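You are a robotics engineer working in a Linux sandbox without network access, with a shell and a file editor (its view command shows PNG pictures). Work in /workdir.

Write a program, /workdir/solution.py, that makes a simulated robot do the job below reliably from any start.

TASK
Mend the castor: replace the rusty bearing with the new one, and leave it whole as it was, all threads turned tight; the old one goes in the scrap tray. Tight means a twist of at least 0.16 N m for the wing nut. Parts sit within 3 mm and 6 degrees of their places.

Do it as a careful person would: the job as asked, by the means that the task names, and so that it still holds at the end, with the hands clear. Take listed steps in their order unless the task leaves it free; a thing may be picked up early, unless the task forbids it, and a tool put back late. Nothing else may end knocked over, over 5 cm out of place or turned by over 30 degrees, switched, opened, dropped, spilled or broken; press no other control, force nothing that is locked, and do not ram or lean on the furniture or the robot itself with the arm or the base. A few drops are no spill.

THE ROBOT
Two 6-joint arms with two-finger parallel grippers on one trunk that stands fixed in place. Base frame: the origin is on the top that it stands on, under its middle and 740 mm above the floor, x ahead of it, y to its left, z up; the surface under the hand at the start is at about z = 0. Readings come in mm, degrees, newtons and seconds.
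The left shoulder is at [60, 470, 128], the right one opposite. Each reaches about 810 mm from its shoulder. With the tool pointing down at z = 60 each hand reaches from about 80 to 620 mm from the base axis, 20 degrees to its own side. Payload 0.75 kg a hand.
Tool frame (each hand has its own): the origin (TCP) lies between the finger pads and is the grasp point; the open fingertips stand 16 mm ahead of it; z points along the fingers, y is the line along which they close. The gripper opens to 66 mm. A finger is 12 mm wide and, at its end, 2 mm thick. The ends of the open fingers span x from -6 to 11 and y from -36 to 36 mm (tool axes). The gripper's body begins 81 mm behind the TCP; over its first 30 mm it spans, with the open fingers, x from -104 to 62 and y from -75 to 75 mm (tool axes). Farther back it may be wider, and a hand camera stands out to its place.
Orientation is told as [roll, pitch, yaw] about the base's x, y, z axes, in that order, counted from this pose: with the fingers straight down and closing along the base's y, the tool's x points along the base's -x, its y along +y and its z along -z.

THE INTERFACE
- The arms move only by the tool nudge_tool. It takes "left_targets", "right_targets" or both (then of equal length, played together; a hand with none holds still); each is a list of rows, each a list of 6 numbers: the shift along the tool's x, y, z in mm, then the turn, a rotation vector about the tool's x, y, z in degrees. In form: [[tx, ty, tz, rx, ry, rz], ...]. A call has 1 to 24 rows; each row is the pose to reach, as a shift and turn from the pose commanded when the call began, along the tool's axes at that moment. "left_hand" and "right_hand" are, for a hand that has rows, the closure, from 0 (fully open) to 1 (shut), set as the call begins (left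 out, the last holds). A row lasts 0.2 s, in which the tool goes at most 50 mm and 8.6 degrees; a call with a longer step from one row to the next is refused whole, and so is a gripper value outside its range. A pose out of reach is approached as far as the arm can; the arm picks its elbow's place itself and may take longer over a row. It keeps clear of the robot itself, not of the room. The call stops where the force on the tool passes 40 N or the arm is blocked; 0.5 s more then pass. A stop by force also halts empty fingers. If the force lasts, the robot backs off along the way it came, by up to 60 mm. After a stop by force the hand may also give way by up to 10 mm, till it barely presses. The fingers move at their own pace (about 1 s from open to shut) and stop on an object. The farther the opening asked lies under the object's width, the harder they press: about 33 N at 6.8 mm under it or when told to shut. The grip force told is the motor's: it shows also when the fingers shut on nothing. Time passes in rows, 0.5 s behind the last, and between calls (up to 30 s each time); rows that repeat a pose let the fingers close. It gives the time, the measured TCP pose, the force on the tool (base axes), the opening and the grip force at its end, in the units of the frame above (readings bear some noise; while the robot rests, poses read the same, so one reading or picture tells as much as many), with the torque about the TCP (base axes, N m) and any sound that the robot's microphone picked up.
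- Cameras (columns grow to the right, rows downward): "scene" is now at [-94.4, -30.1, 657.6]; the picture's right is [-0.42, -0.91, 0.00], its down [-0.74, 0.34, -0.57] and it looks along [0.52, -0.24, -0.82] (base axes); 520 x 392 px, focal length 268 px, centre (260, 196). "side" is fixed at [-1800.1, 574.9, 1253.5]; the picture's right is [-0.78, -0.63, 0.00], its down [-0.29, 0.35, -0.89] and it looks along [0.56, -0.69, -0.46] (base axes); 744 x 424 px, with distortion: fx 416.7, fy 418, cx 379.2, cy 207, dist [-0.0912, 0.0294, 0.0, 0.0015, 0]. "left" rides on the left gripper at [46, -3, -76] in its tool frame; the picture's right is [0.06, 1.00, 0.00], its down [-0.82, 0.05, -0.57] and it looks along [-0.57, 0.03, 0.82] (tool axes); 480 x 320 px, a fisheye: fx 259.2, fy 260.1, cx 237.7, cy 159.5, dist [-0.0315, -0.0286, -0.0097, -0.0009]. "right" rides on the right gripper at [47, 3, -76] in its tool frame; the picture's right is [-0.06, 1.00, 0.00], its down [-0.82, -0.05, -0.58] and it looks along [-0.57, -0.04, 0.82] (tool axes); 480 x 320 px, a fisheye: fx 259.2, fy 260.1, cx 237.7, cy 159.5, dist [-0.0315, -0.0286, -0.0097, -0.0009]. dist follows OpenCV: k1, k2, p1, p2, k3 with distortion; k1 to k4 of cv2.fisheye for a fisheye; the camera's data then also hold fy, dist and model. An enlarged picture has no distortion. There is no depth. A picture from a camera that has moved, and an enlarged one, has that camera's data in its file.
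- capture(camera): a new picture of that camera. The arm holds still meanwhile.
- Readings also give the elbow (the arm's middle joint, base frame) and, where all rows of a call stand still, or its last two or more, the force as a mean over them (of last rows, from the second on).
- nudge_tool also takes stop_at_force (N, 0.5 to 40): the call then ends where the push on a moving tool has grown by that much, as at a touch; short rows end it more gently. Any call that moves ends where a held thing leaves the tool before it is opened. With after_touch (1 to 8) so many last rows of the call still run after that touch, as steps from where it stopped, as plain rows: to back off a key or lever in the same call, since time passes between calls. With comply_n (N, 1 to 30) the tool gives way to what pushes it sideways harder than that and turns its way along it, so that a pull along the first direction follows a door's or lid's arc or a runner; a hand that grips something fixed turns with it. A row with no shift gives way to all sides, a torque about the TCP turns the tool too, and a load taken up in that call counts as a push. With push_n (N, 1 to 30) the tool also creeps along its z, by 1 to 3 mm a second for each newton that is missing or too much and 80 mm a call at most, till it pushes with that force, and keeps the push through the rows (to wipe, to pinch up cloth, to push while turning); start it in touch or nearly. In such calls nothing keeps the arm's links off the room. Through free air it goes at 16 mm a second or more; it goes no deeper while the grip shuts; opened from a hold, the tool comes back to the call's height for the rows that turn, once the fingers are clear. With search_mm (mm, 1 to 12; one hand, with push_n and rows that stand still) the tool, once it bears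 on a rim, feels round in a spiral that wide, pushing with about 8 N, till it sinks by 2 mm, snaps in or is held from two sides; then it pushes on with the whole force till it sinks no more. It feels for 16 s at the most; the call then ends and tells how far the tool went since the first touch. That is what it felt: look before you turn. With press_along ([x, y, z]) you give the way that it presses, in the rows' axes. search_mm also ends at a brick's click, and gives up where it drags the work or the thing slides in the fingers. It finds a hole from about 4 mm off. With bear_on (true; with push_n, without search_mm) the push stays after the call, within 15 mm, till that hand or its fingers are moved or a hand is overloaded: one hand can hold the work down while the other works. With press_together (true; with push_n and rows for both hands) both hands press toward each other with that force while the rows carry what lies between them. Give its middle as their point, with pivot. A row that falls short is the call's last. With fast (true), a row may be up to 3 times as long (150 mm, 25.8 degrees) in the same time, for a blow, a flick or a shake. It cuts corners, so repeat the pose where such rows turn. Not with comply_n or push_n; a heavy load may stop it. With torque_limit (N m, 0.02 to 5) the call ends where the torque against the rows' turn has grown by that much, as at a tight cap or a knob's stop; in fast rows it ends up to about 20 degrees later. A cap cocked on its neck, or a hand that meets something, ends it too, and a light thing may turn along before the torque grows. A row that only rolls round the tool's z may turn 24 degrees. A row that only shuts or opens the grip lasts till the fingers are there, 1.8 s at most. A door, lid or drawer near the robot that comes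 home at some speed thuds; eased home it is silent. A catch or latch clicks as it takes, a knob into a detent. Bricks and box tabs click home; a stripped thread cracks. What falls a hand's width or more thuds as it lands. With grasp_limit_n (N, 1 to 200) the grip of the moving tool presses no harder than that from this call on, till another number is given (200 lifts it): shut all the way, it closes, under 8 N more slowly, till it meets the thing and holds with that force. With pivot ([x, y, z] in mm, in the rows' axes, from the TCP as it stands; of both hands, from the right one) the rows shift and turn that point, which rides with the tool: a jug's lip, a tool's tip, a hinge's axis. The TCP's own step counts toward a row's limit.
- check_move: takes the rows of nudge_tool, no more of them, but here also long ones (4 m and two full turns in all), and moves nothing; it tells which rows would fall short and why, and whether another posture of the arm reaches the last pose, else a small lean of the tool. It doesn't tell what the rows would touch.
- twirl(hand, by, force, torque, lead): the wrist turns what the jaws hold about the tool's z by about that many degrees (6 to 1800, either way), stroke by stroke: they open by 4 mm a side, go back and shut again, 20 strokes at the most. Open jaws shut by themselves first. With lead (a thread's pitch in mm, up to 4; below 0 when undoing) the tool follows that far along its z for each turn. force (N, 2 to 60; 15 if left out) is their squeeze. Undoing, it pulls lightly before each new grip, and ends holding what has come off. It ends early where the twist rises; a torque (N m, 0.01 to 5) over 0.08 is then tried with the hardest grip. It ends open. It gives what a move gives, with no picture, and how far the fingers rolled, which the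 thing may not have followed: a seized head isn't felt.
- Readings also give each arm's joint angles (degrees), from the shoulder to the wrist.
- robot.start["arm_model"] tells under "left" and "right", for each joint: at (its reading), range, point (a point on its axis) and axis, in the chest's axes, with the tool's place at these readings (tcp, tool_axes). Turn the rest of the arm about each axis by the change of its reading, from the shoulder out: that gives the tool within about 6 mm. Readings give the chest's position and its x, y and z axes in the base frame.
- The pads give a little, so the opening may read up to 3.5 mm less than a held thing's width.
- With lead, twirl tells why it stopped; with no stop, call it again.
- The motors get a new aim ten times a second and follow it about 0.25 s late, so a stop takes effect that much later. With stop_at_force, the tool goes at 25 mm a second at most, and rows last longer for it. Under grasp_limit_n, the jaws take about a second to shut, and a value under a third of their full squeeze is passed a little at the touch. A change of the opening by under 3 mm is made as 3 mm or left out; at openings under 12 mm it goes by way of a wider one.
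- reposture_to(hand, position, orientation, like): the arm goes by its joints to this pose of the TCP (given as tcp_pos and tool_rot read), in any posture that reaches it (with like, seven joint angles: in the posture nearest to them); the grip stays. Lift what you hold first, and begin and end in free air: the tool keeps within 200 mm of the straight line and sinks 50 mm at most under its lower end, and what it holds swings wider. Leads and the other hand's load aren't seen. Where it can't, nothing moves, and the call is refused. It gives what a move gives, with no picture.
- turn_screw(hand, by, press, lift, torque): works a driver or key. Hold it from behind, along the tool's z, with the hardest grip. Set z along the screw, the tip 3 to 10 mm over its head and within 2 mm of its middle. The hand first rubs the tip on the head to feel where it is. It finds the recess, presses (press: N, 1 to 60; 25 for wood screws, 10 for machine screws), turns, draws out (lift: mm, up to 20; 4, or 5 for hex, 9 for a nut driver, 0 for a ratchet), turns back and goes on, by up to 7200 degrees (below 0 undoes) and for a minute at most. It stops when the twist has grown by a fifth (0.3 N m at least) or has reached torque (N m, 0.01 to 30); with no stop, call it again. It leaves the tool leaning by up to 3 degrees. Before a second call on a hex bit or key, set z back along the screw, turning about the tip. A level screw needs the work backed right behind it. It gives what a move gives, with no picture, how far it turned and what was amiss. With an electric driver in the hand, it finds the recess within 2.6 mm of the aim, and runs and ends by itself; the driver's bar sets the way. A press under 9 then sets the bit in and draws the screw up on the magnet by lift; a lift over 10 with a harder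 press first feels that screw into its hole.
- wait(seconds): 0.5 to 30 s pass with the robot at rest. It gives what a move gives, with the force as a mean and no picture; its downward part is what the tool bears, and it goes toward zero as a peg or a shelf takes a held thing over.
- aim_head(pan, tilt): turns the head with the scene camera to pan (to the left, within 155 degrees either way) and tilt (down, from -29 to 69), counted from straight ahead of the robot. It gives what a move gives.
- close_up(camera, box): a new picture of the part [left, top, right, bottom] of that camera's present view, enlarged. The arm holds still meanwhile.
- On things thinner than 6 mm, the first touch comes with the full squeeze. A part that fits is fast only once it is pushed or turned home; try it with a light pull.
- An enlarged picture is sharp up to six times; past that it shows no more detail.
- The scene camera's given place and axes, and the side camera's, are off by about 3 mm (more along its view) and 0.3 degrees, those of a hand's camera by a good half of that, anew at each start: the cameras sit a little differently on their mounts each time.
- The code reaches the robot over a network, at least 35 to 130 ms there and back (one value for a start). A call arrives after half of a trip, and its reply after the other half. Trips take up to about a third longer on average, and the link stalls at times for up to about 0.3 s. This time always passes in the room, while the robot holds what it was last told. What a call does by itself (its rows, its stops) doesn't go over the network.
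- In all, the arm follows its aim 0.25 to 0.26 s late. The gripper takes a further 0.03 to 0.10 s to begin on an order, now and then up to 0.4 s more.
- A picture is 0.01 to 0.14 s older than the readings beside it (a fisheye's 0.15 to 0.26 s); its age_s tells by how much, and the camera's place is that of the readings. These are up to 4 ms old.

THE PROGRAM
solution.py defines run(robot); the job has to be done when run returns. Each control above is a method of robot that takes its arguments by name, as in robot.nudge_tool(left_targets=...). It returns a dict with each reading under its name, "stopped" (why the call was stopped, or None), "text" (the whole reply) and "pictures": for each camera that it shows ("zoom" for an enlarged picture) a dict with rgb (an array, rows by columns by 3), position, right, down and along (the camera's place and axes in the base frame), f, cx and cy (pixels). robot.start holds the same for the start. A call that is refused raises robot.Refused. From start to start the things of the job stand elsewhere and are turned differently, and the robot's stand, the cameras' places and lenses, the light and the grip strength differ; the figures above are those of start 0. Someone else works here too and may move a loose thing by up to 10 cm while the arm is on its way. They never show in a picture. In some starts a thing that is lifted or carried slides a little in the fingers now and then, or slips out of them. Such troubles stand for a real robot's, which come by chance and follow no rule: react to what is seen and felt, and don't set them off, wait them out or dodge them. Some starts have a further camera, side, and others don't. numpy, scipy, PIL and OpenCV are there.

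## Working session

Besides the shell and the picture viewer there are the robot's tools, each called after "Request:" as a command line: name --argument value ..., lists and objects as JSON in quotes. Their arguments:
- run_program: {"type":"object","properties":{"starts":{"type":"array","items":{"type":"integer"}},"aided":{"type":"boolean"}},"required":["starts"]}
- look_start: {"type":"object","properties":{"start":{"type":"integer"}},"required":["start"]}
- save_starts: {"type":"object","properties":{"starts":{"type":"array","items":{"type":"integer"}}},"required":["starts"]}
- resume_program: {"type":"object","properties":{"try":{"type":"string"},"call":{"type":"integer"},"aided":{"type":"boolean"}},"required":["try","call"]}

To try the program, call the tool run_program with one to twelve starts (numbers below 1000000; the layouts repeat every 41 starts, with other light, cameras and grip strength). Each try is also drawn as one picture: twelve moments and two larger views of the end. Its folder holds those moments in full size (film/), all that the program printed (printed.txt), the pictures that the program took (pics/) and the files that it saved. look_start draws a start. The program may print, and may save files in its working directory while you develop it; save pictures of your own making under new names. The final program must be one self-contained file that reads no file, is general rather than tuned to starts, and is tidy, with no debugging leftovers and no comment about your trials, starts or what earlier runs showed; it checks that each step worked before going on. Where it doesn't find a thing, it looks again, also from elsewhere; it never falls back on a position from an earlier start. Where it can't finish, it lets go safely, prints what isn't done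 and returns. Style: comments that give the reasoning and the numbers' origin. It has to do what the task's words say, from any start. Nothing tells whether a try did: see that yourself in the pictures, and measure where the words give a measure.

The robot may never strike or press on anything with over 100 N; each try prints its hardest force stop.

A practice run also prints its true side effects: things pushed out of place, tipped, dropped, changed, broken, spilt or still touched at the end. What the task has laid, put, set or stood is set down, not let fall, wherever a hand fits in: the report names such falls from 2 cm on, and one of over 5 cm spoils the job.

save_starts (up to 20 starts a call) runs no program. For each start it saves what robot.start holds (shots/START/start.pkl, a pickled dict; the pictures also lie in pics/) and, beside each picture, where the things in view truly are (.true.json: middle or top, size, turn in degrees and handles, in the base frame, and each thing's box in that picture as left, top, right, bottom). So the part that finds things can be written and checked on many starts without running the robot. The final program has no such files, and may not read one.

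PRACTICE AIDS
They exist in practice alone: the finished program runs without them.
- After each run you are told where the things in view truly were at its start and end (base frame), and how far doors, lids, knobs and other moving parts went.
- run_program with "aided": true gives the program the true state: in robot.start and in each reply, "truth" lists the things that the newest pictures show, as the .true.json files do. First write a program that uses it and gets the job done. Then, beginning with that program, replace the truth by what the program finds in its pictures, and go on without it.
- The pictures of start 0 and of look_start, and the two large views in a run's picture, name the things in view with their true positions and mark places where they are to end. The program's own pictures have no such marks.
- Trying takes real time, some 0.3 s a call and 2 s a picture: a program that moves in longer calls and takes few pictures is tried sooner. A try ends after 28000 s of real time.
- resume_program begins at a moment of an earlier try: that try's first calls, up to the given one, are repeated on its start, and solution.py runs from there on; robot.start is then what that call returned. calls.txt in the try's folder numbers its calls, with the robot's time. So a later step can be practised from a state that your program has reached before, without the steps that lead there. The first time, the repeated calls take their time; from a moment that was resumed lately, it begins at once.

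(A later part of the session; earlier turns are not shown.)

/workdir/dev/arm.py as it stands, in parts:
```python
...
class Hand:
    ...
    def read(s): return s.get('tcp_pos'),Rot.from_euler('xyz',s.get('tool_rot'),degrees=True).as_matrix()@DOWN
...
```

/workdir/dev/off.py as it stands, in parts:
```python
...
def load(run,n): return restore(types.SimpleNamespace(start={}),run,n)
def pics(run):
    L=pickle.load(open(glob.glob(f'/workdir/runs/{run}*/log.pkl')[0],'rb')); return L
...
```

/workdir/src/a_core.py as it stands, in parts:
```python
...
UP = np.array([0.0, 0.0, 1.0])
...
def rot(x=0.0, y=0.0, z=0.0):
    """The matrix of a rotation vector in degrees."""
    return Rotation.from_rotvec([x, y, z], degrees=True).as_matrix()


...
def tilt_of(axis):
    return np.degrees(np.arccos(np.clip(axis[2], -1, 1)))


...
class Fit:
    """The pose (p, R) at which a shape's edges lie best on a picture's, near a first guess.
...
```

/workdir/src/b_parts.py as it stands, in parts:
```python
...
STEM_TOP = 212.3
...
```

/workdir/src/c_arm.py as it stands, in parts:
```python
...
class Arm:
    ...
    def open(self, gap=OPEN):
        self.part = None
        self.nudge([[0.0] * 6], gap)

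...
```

```bash
cd /workdir; cat dev/off.py; cat src/b_parts.py; ls runs | tail -8; ls runs/087_start370 | head; grep -n "gauge<find_again" runs/087_start370/notes.txt | head
```

```text
import glob,types,pickle
exec(''.join(open(f).read() for f in sorted(glob.glob('/workdir/src/*.py')))+open('/workdir/dev/hooks.py').read()+open('/workdir/dev/full.py').read())
def load(run,n): return restore(types.SimpleNamespace(start={}),run,n)
def pics(run):
    L=pickle.load(open(glob.glob(f'/workdir/runs/{run}*/log.pkl')[0],'rb')); return L
def view_of(r):
    R=r.get('R',r['R0']); v=View(dict(rgb=cv2.imdecode(r['rgb'],1),position=r.get('p',r['p0']),right=R[:,0],down=R[:,1],along=R[:,2],f=r['f'][0],fy=r['f'][1],cx=r['c'][0]+.5,cy=r['c'][1]+.5,dist=r['dist'],model='fisheye' if r['dist'] is not None else None),r['camera'],r['hue']); return v
# ---------------------------------------------------------------------------------------------
# The hand, the castor and its parts. Sizes are the gripper's data, or read off the pictures.
# ---------------------------------------------------------------------------------------------

TIP = np.array([3.7, 0.0, 15.0])  # the middle between the fingertips, in the tool frame
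OPEN = 66.0


class Fingers:
    """The two V-shaped fingers at some opening, in the tool frame."""

    def __init__(self, gap):
        self.half = gap / 2

    @staticmethod
    def section(back):
        """So far behind the tips: half the width, and the inner and outer face beyond the gap."""
        return 5.5 + 0.38 * back, 0.1 * back - 0.7, 2 + 0.42 * back

    def holds(self, points):
        back, out = TIP[2] + 0.5 - points[..., 2], abs(points[..., 1]) - self.half
        width, inner, outer = self.section(back)
        return (back > 0) & (back < 70) & (abs(points[..., 0] - TIP[0]) < width) & (out > inner) & (out < outer)

    def edges(self, _eye):
        """The three edges of each tip that the hand's camera sees against the background."""
        lines = ((-1.2, -0.2, [9.9, 0, 0]), (-1.2, -0.2, [-11.3, 3.1, -30]), (8.7, 1.3, [3.4, 8.5, -18]))
        points, tangents = zip(*((([x, self.half + y, TIP[2]] + np.multiply(way, t)) * side, unit(way) * side)
                                 for x, y, way in lines for t in np.linspace(0.08, 0.92, 12)
                                 for side in ([1, 1, 1], [1, -1, 1])))
        return np.array(points), np.array(tangents), np.ones(len(points))

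    def hull(self):
        return np.array([[TIP[0] + x * width, side * (self.half + y), TIP[2] - back, 0]
                         for back in (0, 4, 9, 16, 25, 36, 50, 65, 80)
                         for width, *faces in [self.section(back)]
                         for x, y, side in itertools.product((-1, 0, 1), faces, (-1, 1))])


# Balls (x, y, z, radius) that outline the gripper: its rail, the bracket, the camera, the motor.
BODY = np.array([*itertools.product((-30, 0, 30), np.linspace(-75, 75, 9), (-81, -111), [0]),
                 *itertools.product((-104, -80, -55), (-25, 0, 25), (-100, -145), [0]),
                 (50, 0, -80, 18), (50, 0, -110, 18), (0, 0, -150, 40), (0, 0, -200, 40)])

# Hues as View.colour gives them. Dark plastic has the hue of steel, at a third of its brightness.
HUES = {"mat": (0, 0), "blue": (0, 0.45), "orange": (0.85, -0.55), "red": (1.3, 0), "gold": (0.42, -0.6),
        "rust": (0.72, -0.12), "grey": (0.2, 0.12)}


def hue_is(colour, name):
    """Whether that is the nearest of the known hues."""
    nearest = norm(colour[..., None, :2] - np.array(list(HUES.values())), axis=-1).argmin(-1)
    return nearest == list(HUES).index(name)


def ring(outer, height, bore=7.1, mouth=7.5):
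    return Turned([(bore, 0), (outer, 0), (outer, height), (mouth, height)])


class Part:
    """A loose part; heights count from its foot.

    seat: the foot's height on the castor; width: between the fingers; hold: the height of the
    fingertips on it, above any wider part below; squeeze: the grip, gentle on rubber and plastic;
    rests: the tilts about its x at which it can lie still, and look otherwise than upright.
    """

    def __init__(self, name, solids, hue, seat, width, hold, squeeze=200, rests=(90,)):
        self.name, self.solids, self.shape, self.hue = name, solids, Shape(solids), hue
        self.seat, self.width, self.hold, self.squeeze, self.rests = seat, width, hold, squeeze, rests
        outlines = np.vstack([solid.outline for solid in solids])
        self.radius, self.height = outlines.max(0)
        self.middle = UP * self.height / 2
        body = solids[0].outline
        self.waist = UP * body[body[:, 0] == body[:, 0].max(), 1].mean()
        self.corners = np.vstack([solid.corners() for solid in solids])
        self.winged = len(solids) > 1

    def span(self, axes, closing):
        """The gap of fingers that close along that line. A ring that has tipped over is gripped where it is widest."""
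        if abs(closing @ axes[:, 2]) > 0.7:
            return self.solids[0].outline[:, 1].max()
        return 2 * self.radius if tipped(axes) and not self.winged else self.width


OLD = Part("rusty bearing", [ring(26, 9)], "rust", seat=128, width=52, hold=2.5)
NEW = Part("new bearing", [ring(26, 9)], "gold", seat=128, width=52, hold=2.5)
RACE = Part("top race", [ring(28, 7.8)], "grey", seat=137, width=56, hold=1.5)
COVER = Part("dust cover", [Turned([(7, 0), (29, 0), (29, 6.9), (27.5, 8), (14, 12), (7.5, 11.8)])],
             "grey", seat=145, width=58, hold=2.0, squeeze=32, rests=(90, 180))
SLEEVE = Part("steel sleeve", [ring(10.75, 30)], "grey", seat=157, width=22, hold=14.0)
BUMPER = Part("red bumper", [Turned([(12.5, 0), (25.5, 0), (27.3, 0.5), (28.5, 1.8), (29, 3.5), (29, 18.5),
                                     (28.5, 20.2), (27.3, 21.5), (25.5, 22), (16, 22), (12.2, 19.8)])],
              "red", seat=157, width=58, hold=8.0, squeeze=15)
WASHER = Part("thick washer", [ring(17.7, 6, mouth=7.1)], "grey", seat=187, width=35, hold=0.0)
NUT = Part("wing nut", [Turned([(6.5, 0), (11.7, 0), (10, 14.5), (6.5, 14.5)]),
                        Wings([(11, 3), (20.5, 7.3), (22, 9), (25.3, 21.3), (23.3, 24), (17, 24), (10, 14.5)], 4.6)],
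           "grey", seat=193.8, width=23.4, hold=6.0, squeeze=20, rests=(90, 132, 180))
KEPT = [RACE, COVER, SLEEVE, BUMPER, WASHER, NUT]  # in the order of the leaflet, from the bearing up

STEM_TOP = 212.3
THREAD_END = 204.2  # the nut's foot, where it leaves the thread
PITCH = 1.75  # M12
STEM = Turned([(0, 120), (24.5, 120), (24.3, 128), (5.95, 128), (5.95, 209.6), (4.9, STEM_TOP), (0, STEM_TOP)])
# The castor's frame has its origin on the table under the stem, and its x toward the wheel.
PLATE = Box((-54, -53, 0), (114, 53, 9))
FRAME = [Box((0, -34, 0), (68, 34, 35)), Box((-16, -17, 0), (84, 17, 110)),  # chocks, wheel
         Box((-26, -26, 0), (26, 26, 121)), Box((20, -31, 0), (52, 31, 100))]  # the fork's head, its legs
TRAY = Box((-55, -65, 0), (55, 65, 28), Box((-52, -62, 4), (52, 62, 28)))


085_start402
086_start402
087_start369
087_start370
087_start373
087_start379
087_start380
087_start402
calls.txt
ck.pkl
film
film.png
log.pkl
notes.txt
pics
printed.txt
solution.py
266:[169] !! MISHAP the thick washer isn't on the stem gauge<find_again<advance<persist
410:[254] !! MISHAP the dust cover isn't on the stem gauge<find_again<advance<persist
632:[377] !! MISHAP the new bearing isn't on the stem gauge<find_again<advance<persist
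988:[580]   fit 115 gauge<find_again top race q 0.89 moved [ 0.4 -0.6 -0.2 -0.   0.1 -0. ] p [341.2  65.6 136.8] tilt 0.1 TRUE [351.0, 69.0, 141.0] 137.00 -90.00 0
1044:[614]   fit 121 gauge<find_again dust cover q 0.86 moved [ 0.8 -0.3  0.  -0.1 -0.1 -0. ] p [341.6  65.9 145. ] tilt 0.1 TRUE [351.0, 70.0, 151.0] 145.00 -150.00 0
1086:[637] !! MISHAP the steel sleeve isn't on the stem gauge<find_again<advance<persist
1448:[1114] !! MISHAP the steel sleeve isn't on the stem gauge<find_again<advance<persist
```

```bash
cd /workdir; cat dev/mk.sh; cat dev/x_one.py dev/x_perch.py 2>/dev/null; ls dev; ls /tmp/*.py | tail -40
```

```text
#!/bin/sh
# mk.sh [RUN CALL] [extra.py]
cd /workdir; cat src/*.py dev/hooks.py dev/full.py > solution.py
if [ -n "$2" ]; then echo "RESUME=('$1',$2)" >> solution.py; [ -n "$3" ] && cat dev/$3 >> solution.py; else echo "RESUME=None" >> solution.py; [ -n "$1" ] && cat dev/$1 >> solution.py; fi
python -c "import runpy; runpy.run_path('solution.py')['run']" && python -m pyflakes solution.py 2>/dev/null | head -5
def main(J):
    J.steps=J.steps[:1]; J.work()
RNG=[None]; TODO={}
def slip(J):
    arm=J.fitter; part=arm.part; r=RNG[0]
    off=toward(r.uniform(0,360))*r.uniform(2,4.5)*(2 if part is BUMPER else 1)
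    J.poise(J.room.castor+off+(STEM_TOP+r.uniform(2,4))*UP,arm.heading(J.room.castor))
    note('DROP',part.name,off); arm.open(); raise Mishap('test drop')
_sd=Job.set_down
def _s(J,arm,*a):
    if arm is J.fitter and not arm.askew and norm((arm.tip()-J.room.castor)*FLAT)<20 and TODO.pop((arm.part,0),0): slip(J)
    return _sd(J,arm,*a)
Job.set_down=_s
_to=Job.thread_on
def _t(J,*a):
    if TODO.pop((J.fitter.part,1),0): slip(J)
    return _to(J,*a)
Job.thread_on=_t
def main(J):
    r=RNG[0]=np.random.default_rng(int(abs(J.link.state['left_tcp_pos'][0]*1000+J.link.state['right_tcp_pos'][1]*10)))
    for p,k in [(WASHER,0),(WASHER,1),(COVER,0),(COVER,1),(RACE,0),(RACE,1),(OLD,0),(NEW,1),(NUT,1),(SLEEVE,1)]: TODO[p,k]=r.random()<(.3 if p in(NUT,SLEEVE) else .7)
    J.carry_out()
arm.py
base.py
col.py
dv.py
e1.py
e10.py
e11.py
e12.py
e13.py
e14.py
e15.py
e2.py
e3.py
e4.py
e5.py
e6.py
e7.py
e8.py
e9.py
ed.py
ex.py
full.py
hooks.py
kin.py
m.sh
mk.sh
mod.py
n.sh
off.py
refine.py
s.sh
show.py
src_bak1
src_bak10
src_bak11
src_bak12
src_bak2
src_bak3
src_bak4
src_bak5
src_bak6
src_bak7
src_bak8
src_bak9
src_exp
tip.py
tip2.py
v1.py
v2.py
v3.py
v4.py
v5.py
v6.py
variant.txt
vis.py
x1.py
x2.py
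x3.py
x_drag.py
x_drop.py
x_flip.py
x_hunt.py
x_mast.py
x_nut.py
x_one.py
x_perch.py
x_piv.py
x_seek.py
x_tmp.py
x_twist.py
/tmp/b.py
/tmp/bench.py
/tmp/br.py
/tmp/e.py
/tmp/e2.py
/tmp/f.py
/tmp/lint.py
/tmp/m.py
/tmp/mkset.py
/tmp/mt.py
/tmp/q.py
/tmp/r.py
/tmp/sc.py
/tmp/st.py
/tmp/t.py
/tmp/t1.py
/tmp/t2.py
/tmp/t3.py
```

```bash
cd /workdir; sed -n 1060,1130p runs/087_start370/notes.txt | cut -c1-220; echo ------; grep -n -E "sleeve" runs/087_start373/notes.txt | tail -40 | cut -c1-220; cat dev/full.py | head -120
```

```text
[623]     l line<reach 4 tip [218.8 160.7  15.3] F [ 3. -0.  4.] Tz -0.10 gap 65.90 j7 -2 
[624]     l trim<reach 3 tip [216.9 163.9  13.1] F [1. 1. 1.] Tz -0.06 gap 65.90 j7 -2 
[625]     l trim<reach 3 tip [216.9 163.9  13. ] F [-2.  5.  2.] Tz -0.07 gap 65.90 j7 -2 
[626]     l take<lift 1 tip [216.9 163.7  13.1] F [-2.  5.  2.] Tz -0.08 gap 19.70 j7 -2 
[627]     l line<rise 6 tip [216.1 165.7  72. ] F [ 1.  2. -7.] Tz 0.07 gap 19.70 j7 -2 
[627] == STEP steel sleeve held -> on the castor t 1032 cpu 64
[628]     l swing<travel 12 tip [286.9 139.5 264.6] F [-6.  7. -7.] Tz 0.03 gap 19.70 j7 -2 
[629]     l swing<travel 10 tip [339.1  64.3 254.8] F [-8. 11. -8.] Tz -0.12 gap 19.70 j7 -2 
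[630]   fit 124 check_load<check_grip steel sleeve q 0.88 moved [-0.6 -0.4  0.4 -0.5 -0.3  0. ] p [339.7  63.3 242. ] tilt 0.5 TRUE [349.0, 68.0, 257.0] 242.00 -80.00 1
[630]   fit 124 sight<put_on Turned q 0.75 moved [-0.1  0.1 -0.  -0.3 -0.3  0. ] p [341.4  65.6  -0. ] tilt 0.4
[630]   shift l [-15.  -10.5   1.9] [-2.6  0.4  0. ]
[631]     l line<reach 6 tip [339.9  64.6 227.7] F [ 10. -12.   6.] Tz -0.09 gap 19.70 j7 -2 
[632]     l trim<reach 4 tip [337.1  66.4 227.5] F [ 2. -2. -4.] Tz -0.11 gap 19.70 j7 -2 
[633]   fit 125 check_load<check_grip steel sleeve q 0.78 moved [-0.  -0.2  0.1 -0.1  0.   0. ] p [337.4  65.5 214.7] tilt 0.9 TRUE [346.0, 70.0, 230.0] 214.00 -79.00 0
[633]   fit 125 sight<poise Turned q 0.73 moved [ 0.3 -0.   0.  -0.1 -0.2  0. ] p [341.5  66.    0. ] tilt 0.2
[633]   shift l [-15.1 -10.6   1.9] [-2.5  0.6  0. ]
[633] DROP steel sleeve [-2.9 -0.8  0. ]
[634]     l open<slip 1 tip [336.5  66.7 227.8] F [-4.  6. -4.] Tz 0.02 gap 65.90 j7 -2 
[634] !! MISHAP test drop slip<put_on<advance<persist
[635]     l roll<withdraw 1 tip [336.6  66.6 227.8] F [-4.  5. -3.] Tz 0.05 gap 65.90 j7 -2 
[636]     l line<withdraw 4 tip [340.4  65.7 244. ] F [-1. -0. -6.] Tz 0.07 gap 65.90 j7 -2 
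[636] == STEP steel sleeve lost -> on the castor t 1045 cpu 64
[637]   fit 126 sight<gauge Turned q 0.57 moved [ 0.6  0.3 -0.3 -1.5  0.1  0. ] p [341.   62.3  -0.2] tilt 1.5
[637]   fit 126 sight<gauge Turned q 0.62 moved [ 1.  -0.3  0.  -1.   1.5 -0. ] p [337.7  63.2   0.1] tilt 1.8
[637]   fit 126 sight<gauge Turned q 0.66 moved [ 0.2  0.1 -0.  -0.4  0.6 -0. ] p [336.3  62.    0.2] tilt 2.5
[637]   shift l [-20.3 -12.3   1.8] [-1.2 -1.9 -0. ]
[637] !! MISHAP the steel sleeve isn't on the stem gauge<find_again<advance<persist
[638]     l swing<travel 18 tip [238.5 378.6 306.4] F [ 4. -4.  5.] Tz 0.03 gap 65.90 j7 -6 
[638] == STEP steel sleeve lost -> on the castor t 1051 cpu 66
[641]   fit 128 find_tray<take_stock Box q 0.88 moved [-0.3  0.3 -0.  -0.  -0.   0. ] p [ 315.9 -233.5   -0. ] tilt 0.0 yaw 90
[648]     l swing<travel 18 tip [446.9 240.9 211.6] F [-11.   5.  -4.] Tz 0.13 gap 65.90 j7 -64 
[649]   fit 135 hand_views<take_stock Box q 0.77 moved [-4.1 -2.5  1.3 -0.6 -0.8  0.5] p [337.9  63.    1.3] tilt 1.0 yaw -90
[649]   shift l [-11.1  -8.    1.9] [-2.7 -0.4 -0. ]
[658]     l swing<travel 11 tip [373.7 318.3 216.5] F [ 9. -4.  4.] Tz 0.09 gap 65.90 j7 -73 
[659]   fit 144 hand_views<take_stock Box q 0.71 moved [-8.7 -3.6  8.6 -0.2  0.8 -0. ] p [331.   62.4   8.6] tilt 0.8 yaw -90
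[659]   shift l [-10.5  -6.3  -4. ] [-2.9 -1.5 -0. ]
[667]     l swing<travel 19 tip [238.5 377.7 307.1] F [ 5. -0.  5.] Tz -0.17 gap 65.90 j7 -5 
[668]     r swing<travel 16 tip [ 318.7 -134.3  211.2] F [-4. -7. -3.] Tz -0.04 gap 64.50 j7 3 
[669]   fit 152 hand_views<take_stock Box q 0.82 moved [ 6.6 -3.2  7.9  0.5 -1.3 -0.4] p [349.2  63.8   7.9] tilt 1.4 yaw -90
[669]   shift r [-10.7  -9.2  -1.2] [2.6 3.9 0.1]
[675]   fit 158 identify<search_view steel sleeve q 0.71 moved [ 6.  -2.8  3.8  2.4  1.   0. ] p [625.8 -10.9   3.8] tilt 2.6 TRUE [339.0, 76.0, 217.0] 195.00 -91.00 51
[675]   fit 158 identify<search_view steel sleeve q 0.85 moved [-0.3  0.1  0.3  3.3  2.7  0. ] p [624.8  -9.9   4.2] tilt 6.8 TRUE [339.0, 76.0, 217.0] 195.00 -91.00 51
[675]   fit 158 identify<search_view steel sleeve q 0.86 moved [-0.1  0.1 -0.   0.8  0.6  0.1] p [624.5  -9.6   4.2] tilt 7.8 TRUE [339.0, 76.0, 217.0] 195.00 -91.00 51
[675]   colour right steel sleeve True 0.22 0.13 4.57 share 1.00
[675] == STEP steel sleeve lying -> on the castor t 1091 cpu 93
[675] !! MISHAP no hand can get at the steel sleeve pick_up<advance<persist<work
[675] == STEP steel sleeve lost -> on the castor t 1091 cpu 93
[676]     r swing<travel 16 tip [ 240.4 -376.1  304.3] F [3. 3. 4.] Tz 0.09 gap 64.50 j7 6 
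[679]   fit 160 find_tray<take_stock Box q 0.90 moved [-0.4 -0.9 -0.  -0.  -0.   0.1] p [ 315.9 -233.4   -0. ] tilt 0.0 yaw -90
[686]     l swing<travel 18 tip [448.2 238.9 214.4] F [-12.   6.  -4.] Tz 0.10 gap 65.90 j7 -64 
[687]   fit 167 hand_views<take_stock Box q 0.76 moved [-3.8 -2.5  1.2 -0.6 -0.9  0.5] p [338.4  62.9   1.2] tilt 1.1 yaw -90
[687]   shift l [-11.2  -8.2   1.9] [-2.6 -0.3 -0. ]
[690]   fit 170 identify<search_view steel sleeve q 0.51 moved [-0.   0.   0.  -0.  -0.   0.1] p [ 351.1 -168.1   15.7] tilt 89.8 TRUE [339.0, 76.0, 217.0] 195.00 -91.00 51
[696]     l swing<travel 11 tip [374.1 318.7 216. ] F [10. -3.  3.] Tz 0.00 gap 65.90 j7 -73 
[697]   fit 176 hand_views<take_stock Box q 0.71 moved [-8.5 -4.4  8.2 -0.4  0.7 -0. ] p [331.3  61.2   8.2] tilt 0.8 yaw -90
[697]   shift l [-10.6  -6.   -2.8] [-2.6 -1.4 -0. ]
[705]     l swing<travel 19 tip [238.  378.5 305.2] F [5. 1. 4.] Tz -0.14 gap 65.90 j7 -5 
[706]     r swing<travel 16 tip [ 320.2 -135.   209.2] F [-5. -7. -4.] Tz -0.02 gap 64.50 j7 3 
[707]   fit 184 hand_views<take_stock Box q 0.85 moved [ 6.7 -3.   7.6  0.5 -1.2 -0.4] p [349.2  63.9   7.7] tilt 1.3 yaw -90
[707]   shift r [-10.9  -9.5  -1.1] [2.6 3.9 0.1]
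[711]   fit 188 identify<search_view steel sleeve q 0.60 moved [-0.6  5.5  0.7  0.  -1.   3.8] p [313.9 -36.1  13. ] tilt 91.4 TRUE [339.0, 76.0, 217.0] 195.00 -91.00 51
[711]   fit 188 identify<search_view steel sleeve q 0.60 moved [-0.   0.   0.   0.  -0.1  0. ] p [313.9 -36.1  13. ] tilt 91.5 TRUE [339.0, 76.0, 217.0] 195.00 -91.00 51
[711]   colour right steel sleeve False 0.07 0.42 4.62 share 0.00
[713]   fit 190 identify<search_view steel sleeve q 0.65 moved [ 7.  -1.5  3.7  0.5  1.   0. ] p [626.8 -10.1   3.7] tilt 1.1 TRUE [339.0, 76.0, 217.0] 195.00 -91.00 51
[713]   fit 190 identify<search_view steel sleeve q 0.63 moved [-0.5 -0.3  0.4  0.2  0.3  0. ] p [626.3 -10.3   4.1] tilt 1.5 TRUE [339.0, 76.0, 217.0] 195.00 -91.00 51
[713]   fit 190 identify<search_view steel sleeve q 0.65 moved [-0.2 -0.3 -0.   1.4  0.4 -0.2] p [626.5 -10.1   3.7] tilt 2.4 TRUE [339.0, 76.0, 217.0] 195.00 -91.00 51
[713]   colour right steel sleeve True 0.23 0.13 4.56 share 1.00
[713]   fit 190 identify<search_view steel sleeve q 0.52 moved [  8.1  -6.3   1.9   0.9   0.3 -11.3] p [628.7   1.8  12.9] tilt 91.0 TRUE [339.0, 76.0, 217.0] 195.00 -91.00 51
[713]   fit 190 identify<search_view steel sleeve q 0.64 moved [10.8  0.8  1.1  0.2 -0.5 -8.7] p [622.2 -10.7  11.8] tilt 89.5 TRUE [339.0, 76.0, 217.0] 195.00 -91.00 51
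[713]   fit 190 identify<search_view steel sleeve q 0.54 moved [  5.8  -7.    1.2   1.5   0.5 -12.2] p [635.8 -27.4  11.6] tilt 88.6 TRUE [339.0, 76.0, 217.0] 195.00 -91.00 51
[713]   fit 190 identify<search_view steel sleeve q 0.54 moved [-2.4 -0.8 -0.7  0.5  0.2 -1.1] p [626.6   1.1  12.4] tilt 91.5 TRUE [339.0, 76.0, 217.0] 195.00 -91.00 51
------
1530:[1194]   fit 545 identify<search_view steel sleeve q 0.79 moved [-0.   0.   0.  -0.   0.1 -0. ] p [620.  117.7  -0.8] tilt 3.0 TRUE [404.0, 76.0, 220.0] 199.00 -86.00 30
1531:[1194]   colour left steel sleeve False 0.12 0.13 3.58 share 1.00
1532:[1194]   fit 545 identify<search_view steel sleeve q 0.72 moved [ 4.4  1.4  0.6 -0.2 -0.1  7.2] p [617.5 121.9  11.3] tilt 89.9 TRUE [404.0, 76.0, 220.0] 199.00 -86.00 30
1533:[1194]   fit 545 identify<search_view steel sleeve q 0.92 moved [ 6.6  5.6 -0.3 -1.7  2.3  7.2] p [616.8 105.1  11.2] tilt 92.9 TRUE [404.0, 76.0, 220.0] 199.00 -86.00 30
1534:[1194]   fit 545 identify<search_view steel sleeve q 0.78 moved [ 4.1  1.9  0.4 -0.3 -0.2  7.2] p [635.3  98.4  11.3] tilt 90.3 TRUE [404.0, 76.0, 220.0] 199.00 -86.00 30
1535:[1194]   fit 545 identify<search_view steel sleeve q 0.92 moved [ 5.9  6.4 -0.6 -1.8  2.3  7.1] p [640.  124.    9.4] tilt 87.1 TRUE [404.0, 76.0, 220.0] 199.00 -86.00 30
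1536:[1194]   fit 545 identify<search_view steel sleeve q 0.74 moved [ 0.4 -0.5  0.3 -0.1 -0.1 -0. ] p [635.7  97.9  11.6] tilt 90.5 TRUE [404.0, 76.0, 220.0] 199.00 -86.00 30
1537:[1194]   fit 545 identify<search_view steel sleeve q 0.93 moved [-0.  -0.  -0.  -0.1  0.1 -0. ] p [616.8 105.1  11.3] tilt 93.1 TRUE [404.0, 76.0, 220.0] 199.00 -86.00 30
1538:[1194]   fit 545 identify<search_view steel sleeve q 0.92 moved [ 0.  -0.   0.  -0.1  0.1  0. ] p [640.  124.    9.3] tilt 86.9 TRUE [404.0, 76.0, 220.0] 199.00 -86.00 30
1539:[1194]   fit 545 identify<search_view steel sleeve q 0.93 moved [-0.  0. -0. -0.  0. -0.] p [616.8 105.1  11.3] tilt 93.1 TRUE [404.0, 76.0, 220.0] 199.00 -86.00 30
1544:[1199]   fit 548 identify<search_view steel sleeve q 0.62 moved [ 5.   7.4  1.   0.  -4.2  0.3] p [343.3 -39.7  10.7] tilt 85.8 TRUE [404.0, 76.0, 220.0] 199.00 -86.00 30
1545:[1199]   fit 548 identify<search_view steel sleeve q 0.63 moved [-0.8  5.2  0.5  0.  -2.9  4.4] p [373.2 -34.9  13.2] tilt 94.3 TRUE [404.0, 76.0, 220.0] 199.00 -86.00 30
1546:[1199]   fit 548 identify<search_view steel sleeve q 0.61 moved [-0.1  4.6  0.5  0.  -0.5  0.2] p [343.2 -35.2  11.1] tilt 85.3 TRUE [404.0, 76.0, 220.0] 199.00 -86.00 30
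1547:[1199]   fit 548 identify<search_view steel sleeve q 0.62 moved [-0.   0.   0.   0.  -0.5  0.1] p [373.1 -34.9  13.3] tilt 94.7 TRUE [404.0, 76.0, 220.0] 199.00 -86.00 30
1548:[1199]   colour right steel sleeve False 0.07 0.43 4.62 share 0.00
1553:[1207]   fit 554 identify<search_view steel sleeve q 0.60 moved [ -0.6 -11.8   4.2  -0.3  -1.9  22.3] p [ 298.9 -159.    14.5] tilt 88.1 TRUE [404.0, 76.0, 220.0] 199.00 -86.00 30
1554:[1207]   fit 554 identify<search_view steel sleeve q 0.62 moved [ -0.7 -12.1   4.1  -0.2  -1.7  -7.5] p [ 298.8 -159.3   14.4] tilt 88.3 TRUE [404.0, 76.0, 220.0] 199.00 -86.00 30
1555:[1207]   fit 554 identify<search_view steel sleeve q 0.56 moved [ -0.4 -10.4   4.5  -0.3  -2.1  22.1] p [ 328.8 -161.7   15.8] tilt 92.2 TRUE [404.0, 76.0, 220.0] 199.00 -86.00 30
1556:[1207]   fit 554 identify<search_view steel sleeve q 0.64 moved [ -0.7 -12.2   4.1  -0.2  -1.7  -7.5] p [ 328.5 -163.4   15.3] tilt 91.7 TRUE [404.0, 76.0, 220.0] 199.00 -86.00 30
1557:[1207]   fit 554 identify<search_view steel sleeve q 0.63 moved [-0.  -0.3  0.  -0.  -0.1  0.1] p [ 298.8 -159.3   14.5] tilt 88.0 TRUE [404.0, 76.0, 220.0] 199.00 -86.00 30
1558:[1207]   fit 554 identify<search_view steel sleeve q 0.61 moved [-0.  -0.2 -0.2 -0.  -0.3 -0.1] p [ 298.8 -159.5   14.2] tilt 88.0 TRUE [404.0, 76.0, 220.0] 199.00 -86.00 30
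1559:[1207]   fit 554 identify<search_view steel sleeve q 0.64 moved [ 0.  -0.1 -0.  -0.  -0.2 -0.1] p [ 328.5 -163.5   15.3] tilt 91.9 TRUE [404.0, 76.0, 220.0] 199.00 -86.00 30
1560:[1207]   fit 554 identify<search_view steel sleeve q 0.64 moved [ 0.  -0.1  0.  -0.  -0.2 -0.1] p [ 328.5 -163.5   15.4] tilt 91.9 TRUE [404.0, 76.0, 220.0] 199.00 -86.00 30
1561:[1207]   colour left steel sleeve False 0.63 -0.55 3.96 share 0.06
1584:[1244] !! MISHAP the steel sleeve isn't on the stem gauge<find_again<advance<persist
1586:[1245] == STEP steel sleeve lost -> on the castor t 2046 cpu 469
1602:[1279]   fit 606 identify<search_view steel sleeve q 0.57 moved [ -0.9 -10.    4.8  -0.2  -1.4  22.2] p [ 298.4 -162.5   15.2] tilt 88.7 TRUE [404.0, 76.0, 220.0] 199.00 -86.00 30
1603:[1279]   fit 606 identify<search_view steel sleeve q 0.62 moved [ -1.3 -12.    4.3  -0.1  -0.8  -7.3] p [ 298.1 -164.6   14.8] tilt 89.2 TRUE [404.0, 76.0, 220.0] 199.00 -86.00 30
1604:[1279]   fit 606 identify<search_view steel sleeve q 0.61 moved [ -1.2 -11.6   4.4  -0.1  -1.   22.5] p [ 327.9 -168.1   15.4] tilt 91.0 TRUE [404.0, 76.0, 220.0] 199.00 -86.00 30
1605:[1279]   fit 606 identify<search_view steel sleeve q 0.62 moved [ -1.3 -12.    4.3  -0.1  -0.9  -7.4] p [ 327.8 -168.4   15.3] tilt 90.9 TRUE [404.0, 76.0, 220.0] 199.00 -86.00 30
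1606:[1279]   fit 606 identify<search_view steel sleeve q 0.57 moved [-0.1 -0.5 -0.  -0.  -0.   0.2] p [ 327.8 -168.5   15.4] tilt 91.0 TRUE [404.0, 76.0, 220.0] 199.00 -86.00 30
1607:[1279]   fit 606 identify<search_view steel sleeve q 0.62 moved [-0.  -0.2 -0.  -0.  -0.2 -0. ] p [ 298.1 -164.8   14.8] tilt 89.0 TRUE [404.0, 76.0, 220.0] 199.00 -86.00 30
1608:[1279]   fit 606 identify<search_view steel sleeve q 0.57 moved [-0.1 -0.4 -0.1  0.   0.   0.1] p [ 327.8 -168.8   15.2] tilt 90.9 TRUE [404.0, 76.0, 220.0] 199.00 -86.00 30
1609:[1279]   fit 606 identify<search_view steel sleeve q 0.59 moved [-0.  -0.1 -0.   0.   0.1  0.1] p [ 298.  -164.9   14.8] tilt 89.1 TRUE [404.0, 76.0, 220.0] 199.00 -86.00 30
1610:[1279]   colour left steel sleeve False 0.75 -0.70 4.01 share 0.00
1618:[1293]   fit 617 identify<search_view steel sleeve q 0.51 moved [ -1.2   0.7   0.3  -0.2   0.3 -10.6] p [317.3 165.8  13.6] tilt 90.6 TRUE [404.0, 76.0, 220.0] 199.00 -86.00 30
1619:[1293]   fit 617 identify<search_view steel sleeve q 0.51 moved [ -1.3   0.7   0.4  -0.2   0.3 -11.3] p [342.1 182.6  13.3] tilt 89.3 TRUE [404.0, 76.0, 220.0] 199.00 -86.00 30
1620:[1293]   fit 617 identify<search_view steel sleeve q 0.51 moved [-0.2  0.1  0.2 -0.2  0.3 -1.2] p [317.  166.2  13.9] tilt 91.0 TRUE [404.0, 76.0, 220.0] 199.00 -86.00 30
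1640:[1317]   fit 632 fit_perched<gauge steel sleeve q 0.52 moved [ 1.4 -0.3 -0.7 -3.5  5.  -0. ] p [401.2  61.9 196.5] tilt 29.5 TRUE [404.0, 76.0, 220.0] 199.00 -86.00 30
1641:[1317] !! MISHAP the steel sleeve isn't on the stem gauge<find_again<advance<persist
import io
class Pk(pickle.Pickler):
    def persistent_id(s,o): return ('part',o.name) if isinstance(o,Part) else ('robot',) if o is ROBOT[0] else None
class Upk(pickle.Unpickler):
    def persistent_load(s,i): return ROBOT[0] if i[0]=='robot' else [p for p in [OLD,NEW]+KEPT if p.name==i[1]][0]
ROBOT=[None]; CK={}
def state_of(J):
    A=lambda a:{k:v for k,v in vars(a).items() if k not in('link','chain')}
    d=dict(arms=[A(a) for a in J.arms],room={k:v for k,v in vars(J.room).items() if not k.startswith('to_')},maps=MAPS[-2:],maps2={k:getattr(v,'m',None) for k,v in vars(J.room).items() if k.startswith('to_')},hues=J.link.mat_hues,state={k:v for k,v in J.link.state.items() if k not in('pictures',)},
           job={k:v for k,v in vars(J).items() if k not in('link','room','arms','fitter')},fitter=J.fitter and J.fitter.side,truth=TRUTH)
    b=io.BytesIO(); Pk(b).dump(d); return b.getvalue()
MAPS=[]
_dist=Chart.distances
def _d(s,mask): MAPS.append((s.low,s.cell,np.packbits(mask),mask.shape)); f=_dist(s,mask); f.m=MAPS[-1]; return f
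Chart.distances=_d
def restore(robot,run,n):
    d=Upk(io.BytesIO(pickle.load(open(glob.glob('/workdir/runs/%s*/ck.pkl'%run)[0],'rb'))[n])).load()
    import types
    st={**d['state'],**robot.start}; st['arm_model']=d['state']['arm_model']; J=Job(types.SimpleNamespace(start={**st,**{k:d['state'][k] for k in('chest position','chest axes')}})); J.link.robot=robot; J.link.mat_hues=d['hues']
    for a,x in zip(J.arms,d['arms']): vars(a).update(x)
    vars(J.room).update(d['room']); vars(J).update(d['job']); J.fitter=d['fitter'] and [a for a in J.arms if a.side==d['fitter']][0]; TRUTH.update(d['truth'])
    for k,x in (d.get('maps2') or dict(zip(('to_clutter','to_bulk'),d['maps']))).items():
        if x: l,c,m,sh=x; setattr(J.room,k,Chart.distances(types.SimpleNamespace(low=l,cell=c),np.unpackbits(m)[:sh[0]*sh[1]].reshape(sh)>0))
    for a in J.arms: a.errors=[(e[0],e[1],np.r_[e[2],rotvec(e[3])]) if len(e)==4 else e for e in a.errors]
    NCALL[0]=n; return J
_adv=Job.advance
def _a(J,part,goal):
    CK[NCALL[0]]=state_of(J); where='held' if J.holder(part) else 'stem' if part in J.room.stack else 'lying' if part in J.room.lying else 'lost'
    note('== STEP',part.name,where,'->',goal,'t %.0f'%J.link.state['clock'],'cpu %.0f'%time.process_time()); return _adv(J,part,goal)
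Job.advance=_a
_mi=Mishap.__init__
def _m(s,*a): _mi(s,*a); note('!! MISHAP',*a,callers(2,4))
Mishap.__init__=_m
def run(robot):
    ROBOT[0]=robot; t0=time.time(); J=None
    for t in robot.start.get('truth',[]): TRUTH[t['name']]=t
    try:
        J=restore(robot,*RESUME) if RESUME else Job(robot)
        main(J)
    except Exception: traceback.print_exc(file=sys.stdout,limit=-4)
    if J: print('left',[(p.name,g) for p,g in J.steps[:1]],'calls',NCALL[0],'pics',len(LOG),'real %.0f'%(time.time()-t0),'cpu %.0f'%time.process_time())
    save(); pickle.dump(CK,open('ck.pkl','wb'))
def main(J): J.carry_out()
```

```bash
cd /workdir; cat > /tmp/t.py <<'E'
exec(open('dev/off.py').read())
def fp(J,view,part,foot,play,pivot,tilts=(30,55)):
    castor=J.room.castor
    att=[rot(z=yaw)@rot(x=t) for t in tilts for yaw in range(0,360,45)]
    if foot is None:
        fs=[Fit(view,part.shape,castor+(STEM_TOP-2)*UP-a@part.middle,a,2,[10,10,0],part.middle) for a in att]
    else:
        fs=[Fit(view,part.shape,castor+(STEM_TOP-foot)*UP,a,play,[10,10,0],pivot*UP) for a in att]
    f=max(fs,key=lambda f:f.quality)
    return 'q %.2f p %s tilt %.0f'%(f.quality,np.round(f.p-castor,1),tilt_of(f.R[:,2]))
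import re
for run,name,part in (('087_start370','steel sleeve',SLEEVE),('087_start373','steel sleeve',SLEEVE),('085_start402','thick washer',WASHER),('087_start402','',None)):
    if part is None: continue
    L=pics(run); ck=pickle.load(open(f'runs/{run}/ck.pkl','rb'))
    J=load(run,sorted(ck)[3])
    for i,r in enumerate(L):
        who=r.get('who',r.get('by',''))
        if i==0: print(r.keys())
    break
E
python /tmp/t.py; sed -n 1,80p dev/hooks.py
```

```text
dict_keys(['n', 'camera', 'rgb', 'f', 'c', 'dist', 'p0', 'R0', 'fits', 'tag', 'hue', 'truth', 'st', 'i'])

import pickle,time,traceback,sys,glob,os
np.set_printoptions(precision=1,suppress=True,linewidth=170)
LOG=[]; TRUTH={}; NCALL=[0]; NOTES=[]
def note(*a): NOTES.append('[%d] '%NCALL[0]+' '.join(('%.2f'%x if isinstance(x,float) else str(x)) for x in a))
def callers(k=2,n=3):
    f=sys._getframe(k); o=[]
    while f and len(o)<n:
        if f.f_code.co_name[0] not in '<_' and f.f_code.co_name not in('look','picture','close_up','nudge','drive','play','find_pose','fit_on_stem'): o.append(f.f_code.co_name)
        f=f.f_back
    return '<'.join(o)
_call=Link.__call__
def _c(s,control,**k):
    o=_call(s,control,**k); NCALL[0]+=1
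    for t in o.get('truth',[]): TRUTH[t['name']]=t
    if o.get('stopped'): note('STOP',o['stopped'])
    for l in o.get('text','').split('\n'):
        if 'sound' in l.lower() or 'hear' in l.lower(): note('SOUND',l[:150])
    return o
Link.__call__=_c
_nudge=Arm.nudge
def _n(s,rows,gap=None,**k):
    try: return _nudge(s,rows,gap,**k)
    finally: note('   ',s.side[0],callers(2,2),len(rows),'tip',s.tip(),'F',s.reading('contact_force').round(0),'Tz',float(s.reading('ft_torque')[2]),'gap',s.gap(),'j7 %.0f'%s.reading('joint angles')[6],k.get('push_n',''))
Arm.nudge=_n
_pic=Link.picture
def _p(s,camera,box=None):
    v=_pic(s,camera,box)
    v.rec=dict(n=NCALL[0],camera=camera,rgb=cv2.imencode('.jpg',v.rgb,[1,96])[1],f=v.f,c=v.c,dist=v.dist,p0=v.p.copy(),R0=v.R.copy(),fits=[],tag=callers(2,2),hue=v.mat_hue,truth={k:dict(t) for k,t in TRUTH.items()},st={a:b for a,b in s.state.items() if a not in('arm_model','text','pictures','truth')})
    v.rec['i']=len(LOG); LOG.append(v.rec); return v
Link.picture=_p
_fit=Fit.__init__
FIRST=range(find_pose.__code__.co_firstlineno,find_pose.__code__.co_firstlineno+3)
def _f(s,view,shape,p,R,play,turn,pivot=(0,0,0)):
    _fit(s,view,shape,p,R,play,turn,pivot)
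    part=[q for q in [OLD,NEW]+KEPT if q.shape is shape]; name=part[0].name if part else type(shape.solids[0][0] if hasattr(shape,'solids') else shape).__name__
    t=TRUTH.get(name)
    if not(s.quality<.5 and (callers(2,1)=='identify' or sys._getframe(1).f_lineno not in FIRST)): note('  fit',view.rec['i'] if hasattr(view,'rec') else '',callers(2,2),name,'q',float(s.quality),'moved',s.moved,'p',s.p,'tilt %.1f'%tilt_of(s.R[:,2]),*(('yaw %.0f'%bearing_of(s.R[:,0]),) if name in('wing nut','Box') else ()),*(('TRUE',t['centre'],t['foot_top_z'][0],t['yaw'],t['tilt']) if t else ()))
    if hasattr(view,'rec'):
        view.rec.update(p=view.p.copy(),R=view.R.copy())
        view.rec['fits'].append(dict(name=name,p=s.p,R=s.R,p0=np.array(p,float),R0=R,vp=view.p.copy(),vR=view.R.copy(),quality=s.quality,moved=s.moved,pixels=getattr(s,'pixels',None),borne_out=getattr(s,'borne_out',None)))
Fit.__init__=_f
_cor=Arm.correct
def _k(s,view,fit,place,*a,**k): _cor(s,view,fit,place,*a,**k); note('  shift',s.side[0],s.shift,rotvec(s.skew))
Arm.correct=_k
_like=Scout.looks_like
def _l(view,part,fit,**k):
    o=_like(view,part,fit,**k); top=part.solids[0].outline[:,1].max(); P=fit.p+(circle(0.85*part.solids[0].outline[:,0].max(),36)+0.9*top*UP)@fit.R.T; P=P[view.shows(P)]
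    if len(P): c=np.median(view.colour(P),0); note('  colour',view.camera,part.name,o,*map(float,c),'share',float(hue_is(view.colour(P),part.hue).mean()))
    return o
Scout.looks_like=staticmethod(_l)
def tag(t): LOG[-1]['tag']=t
def save():
    pickle.dump(LOG,open('log.pkl','wb')); open('notes.txt','w').write('\n'.join(NOTES)+'\n')
```

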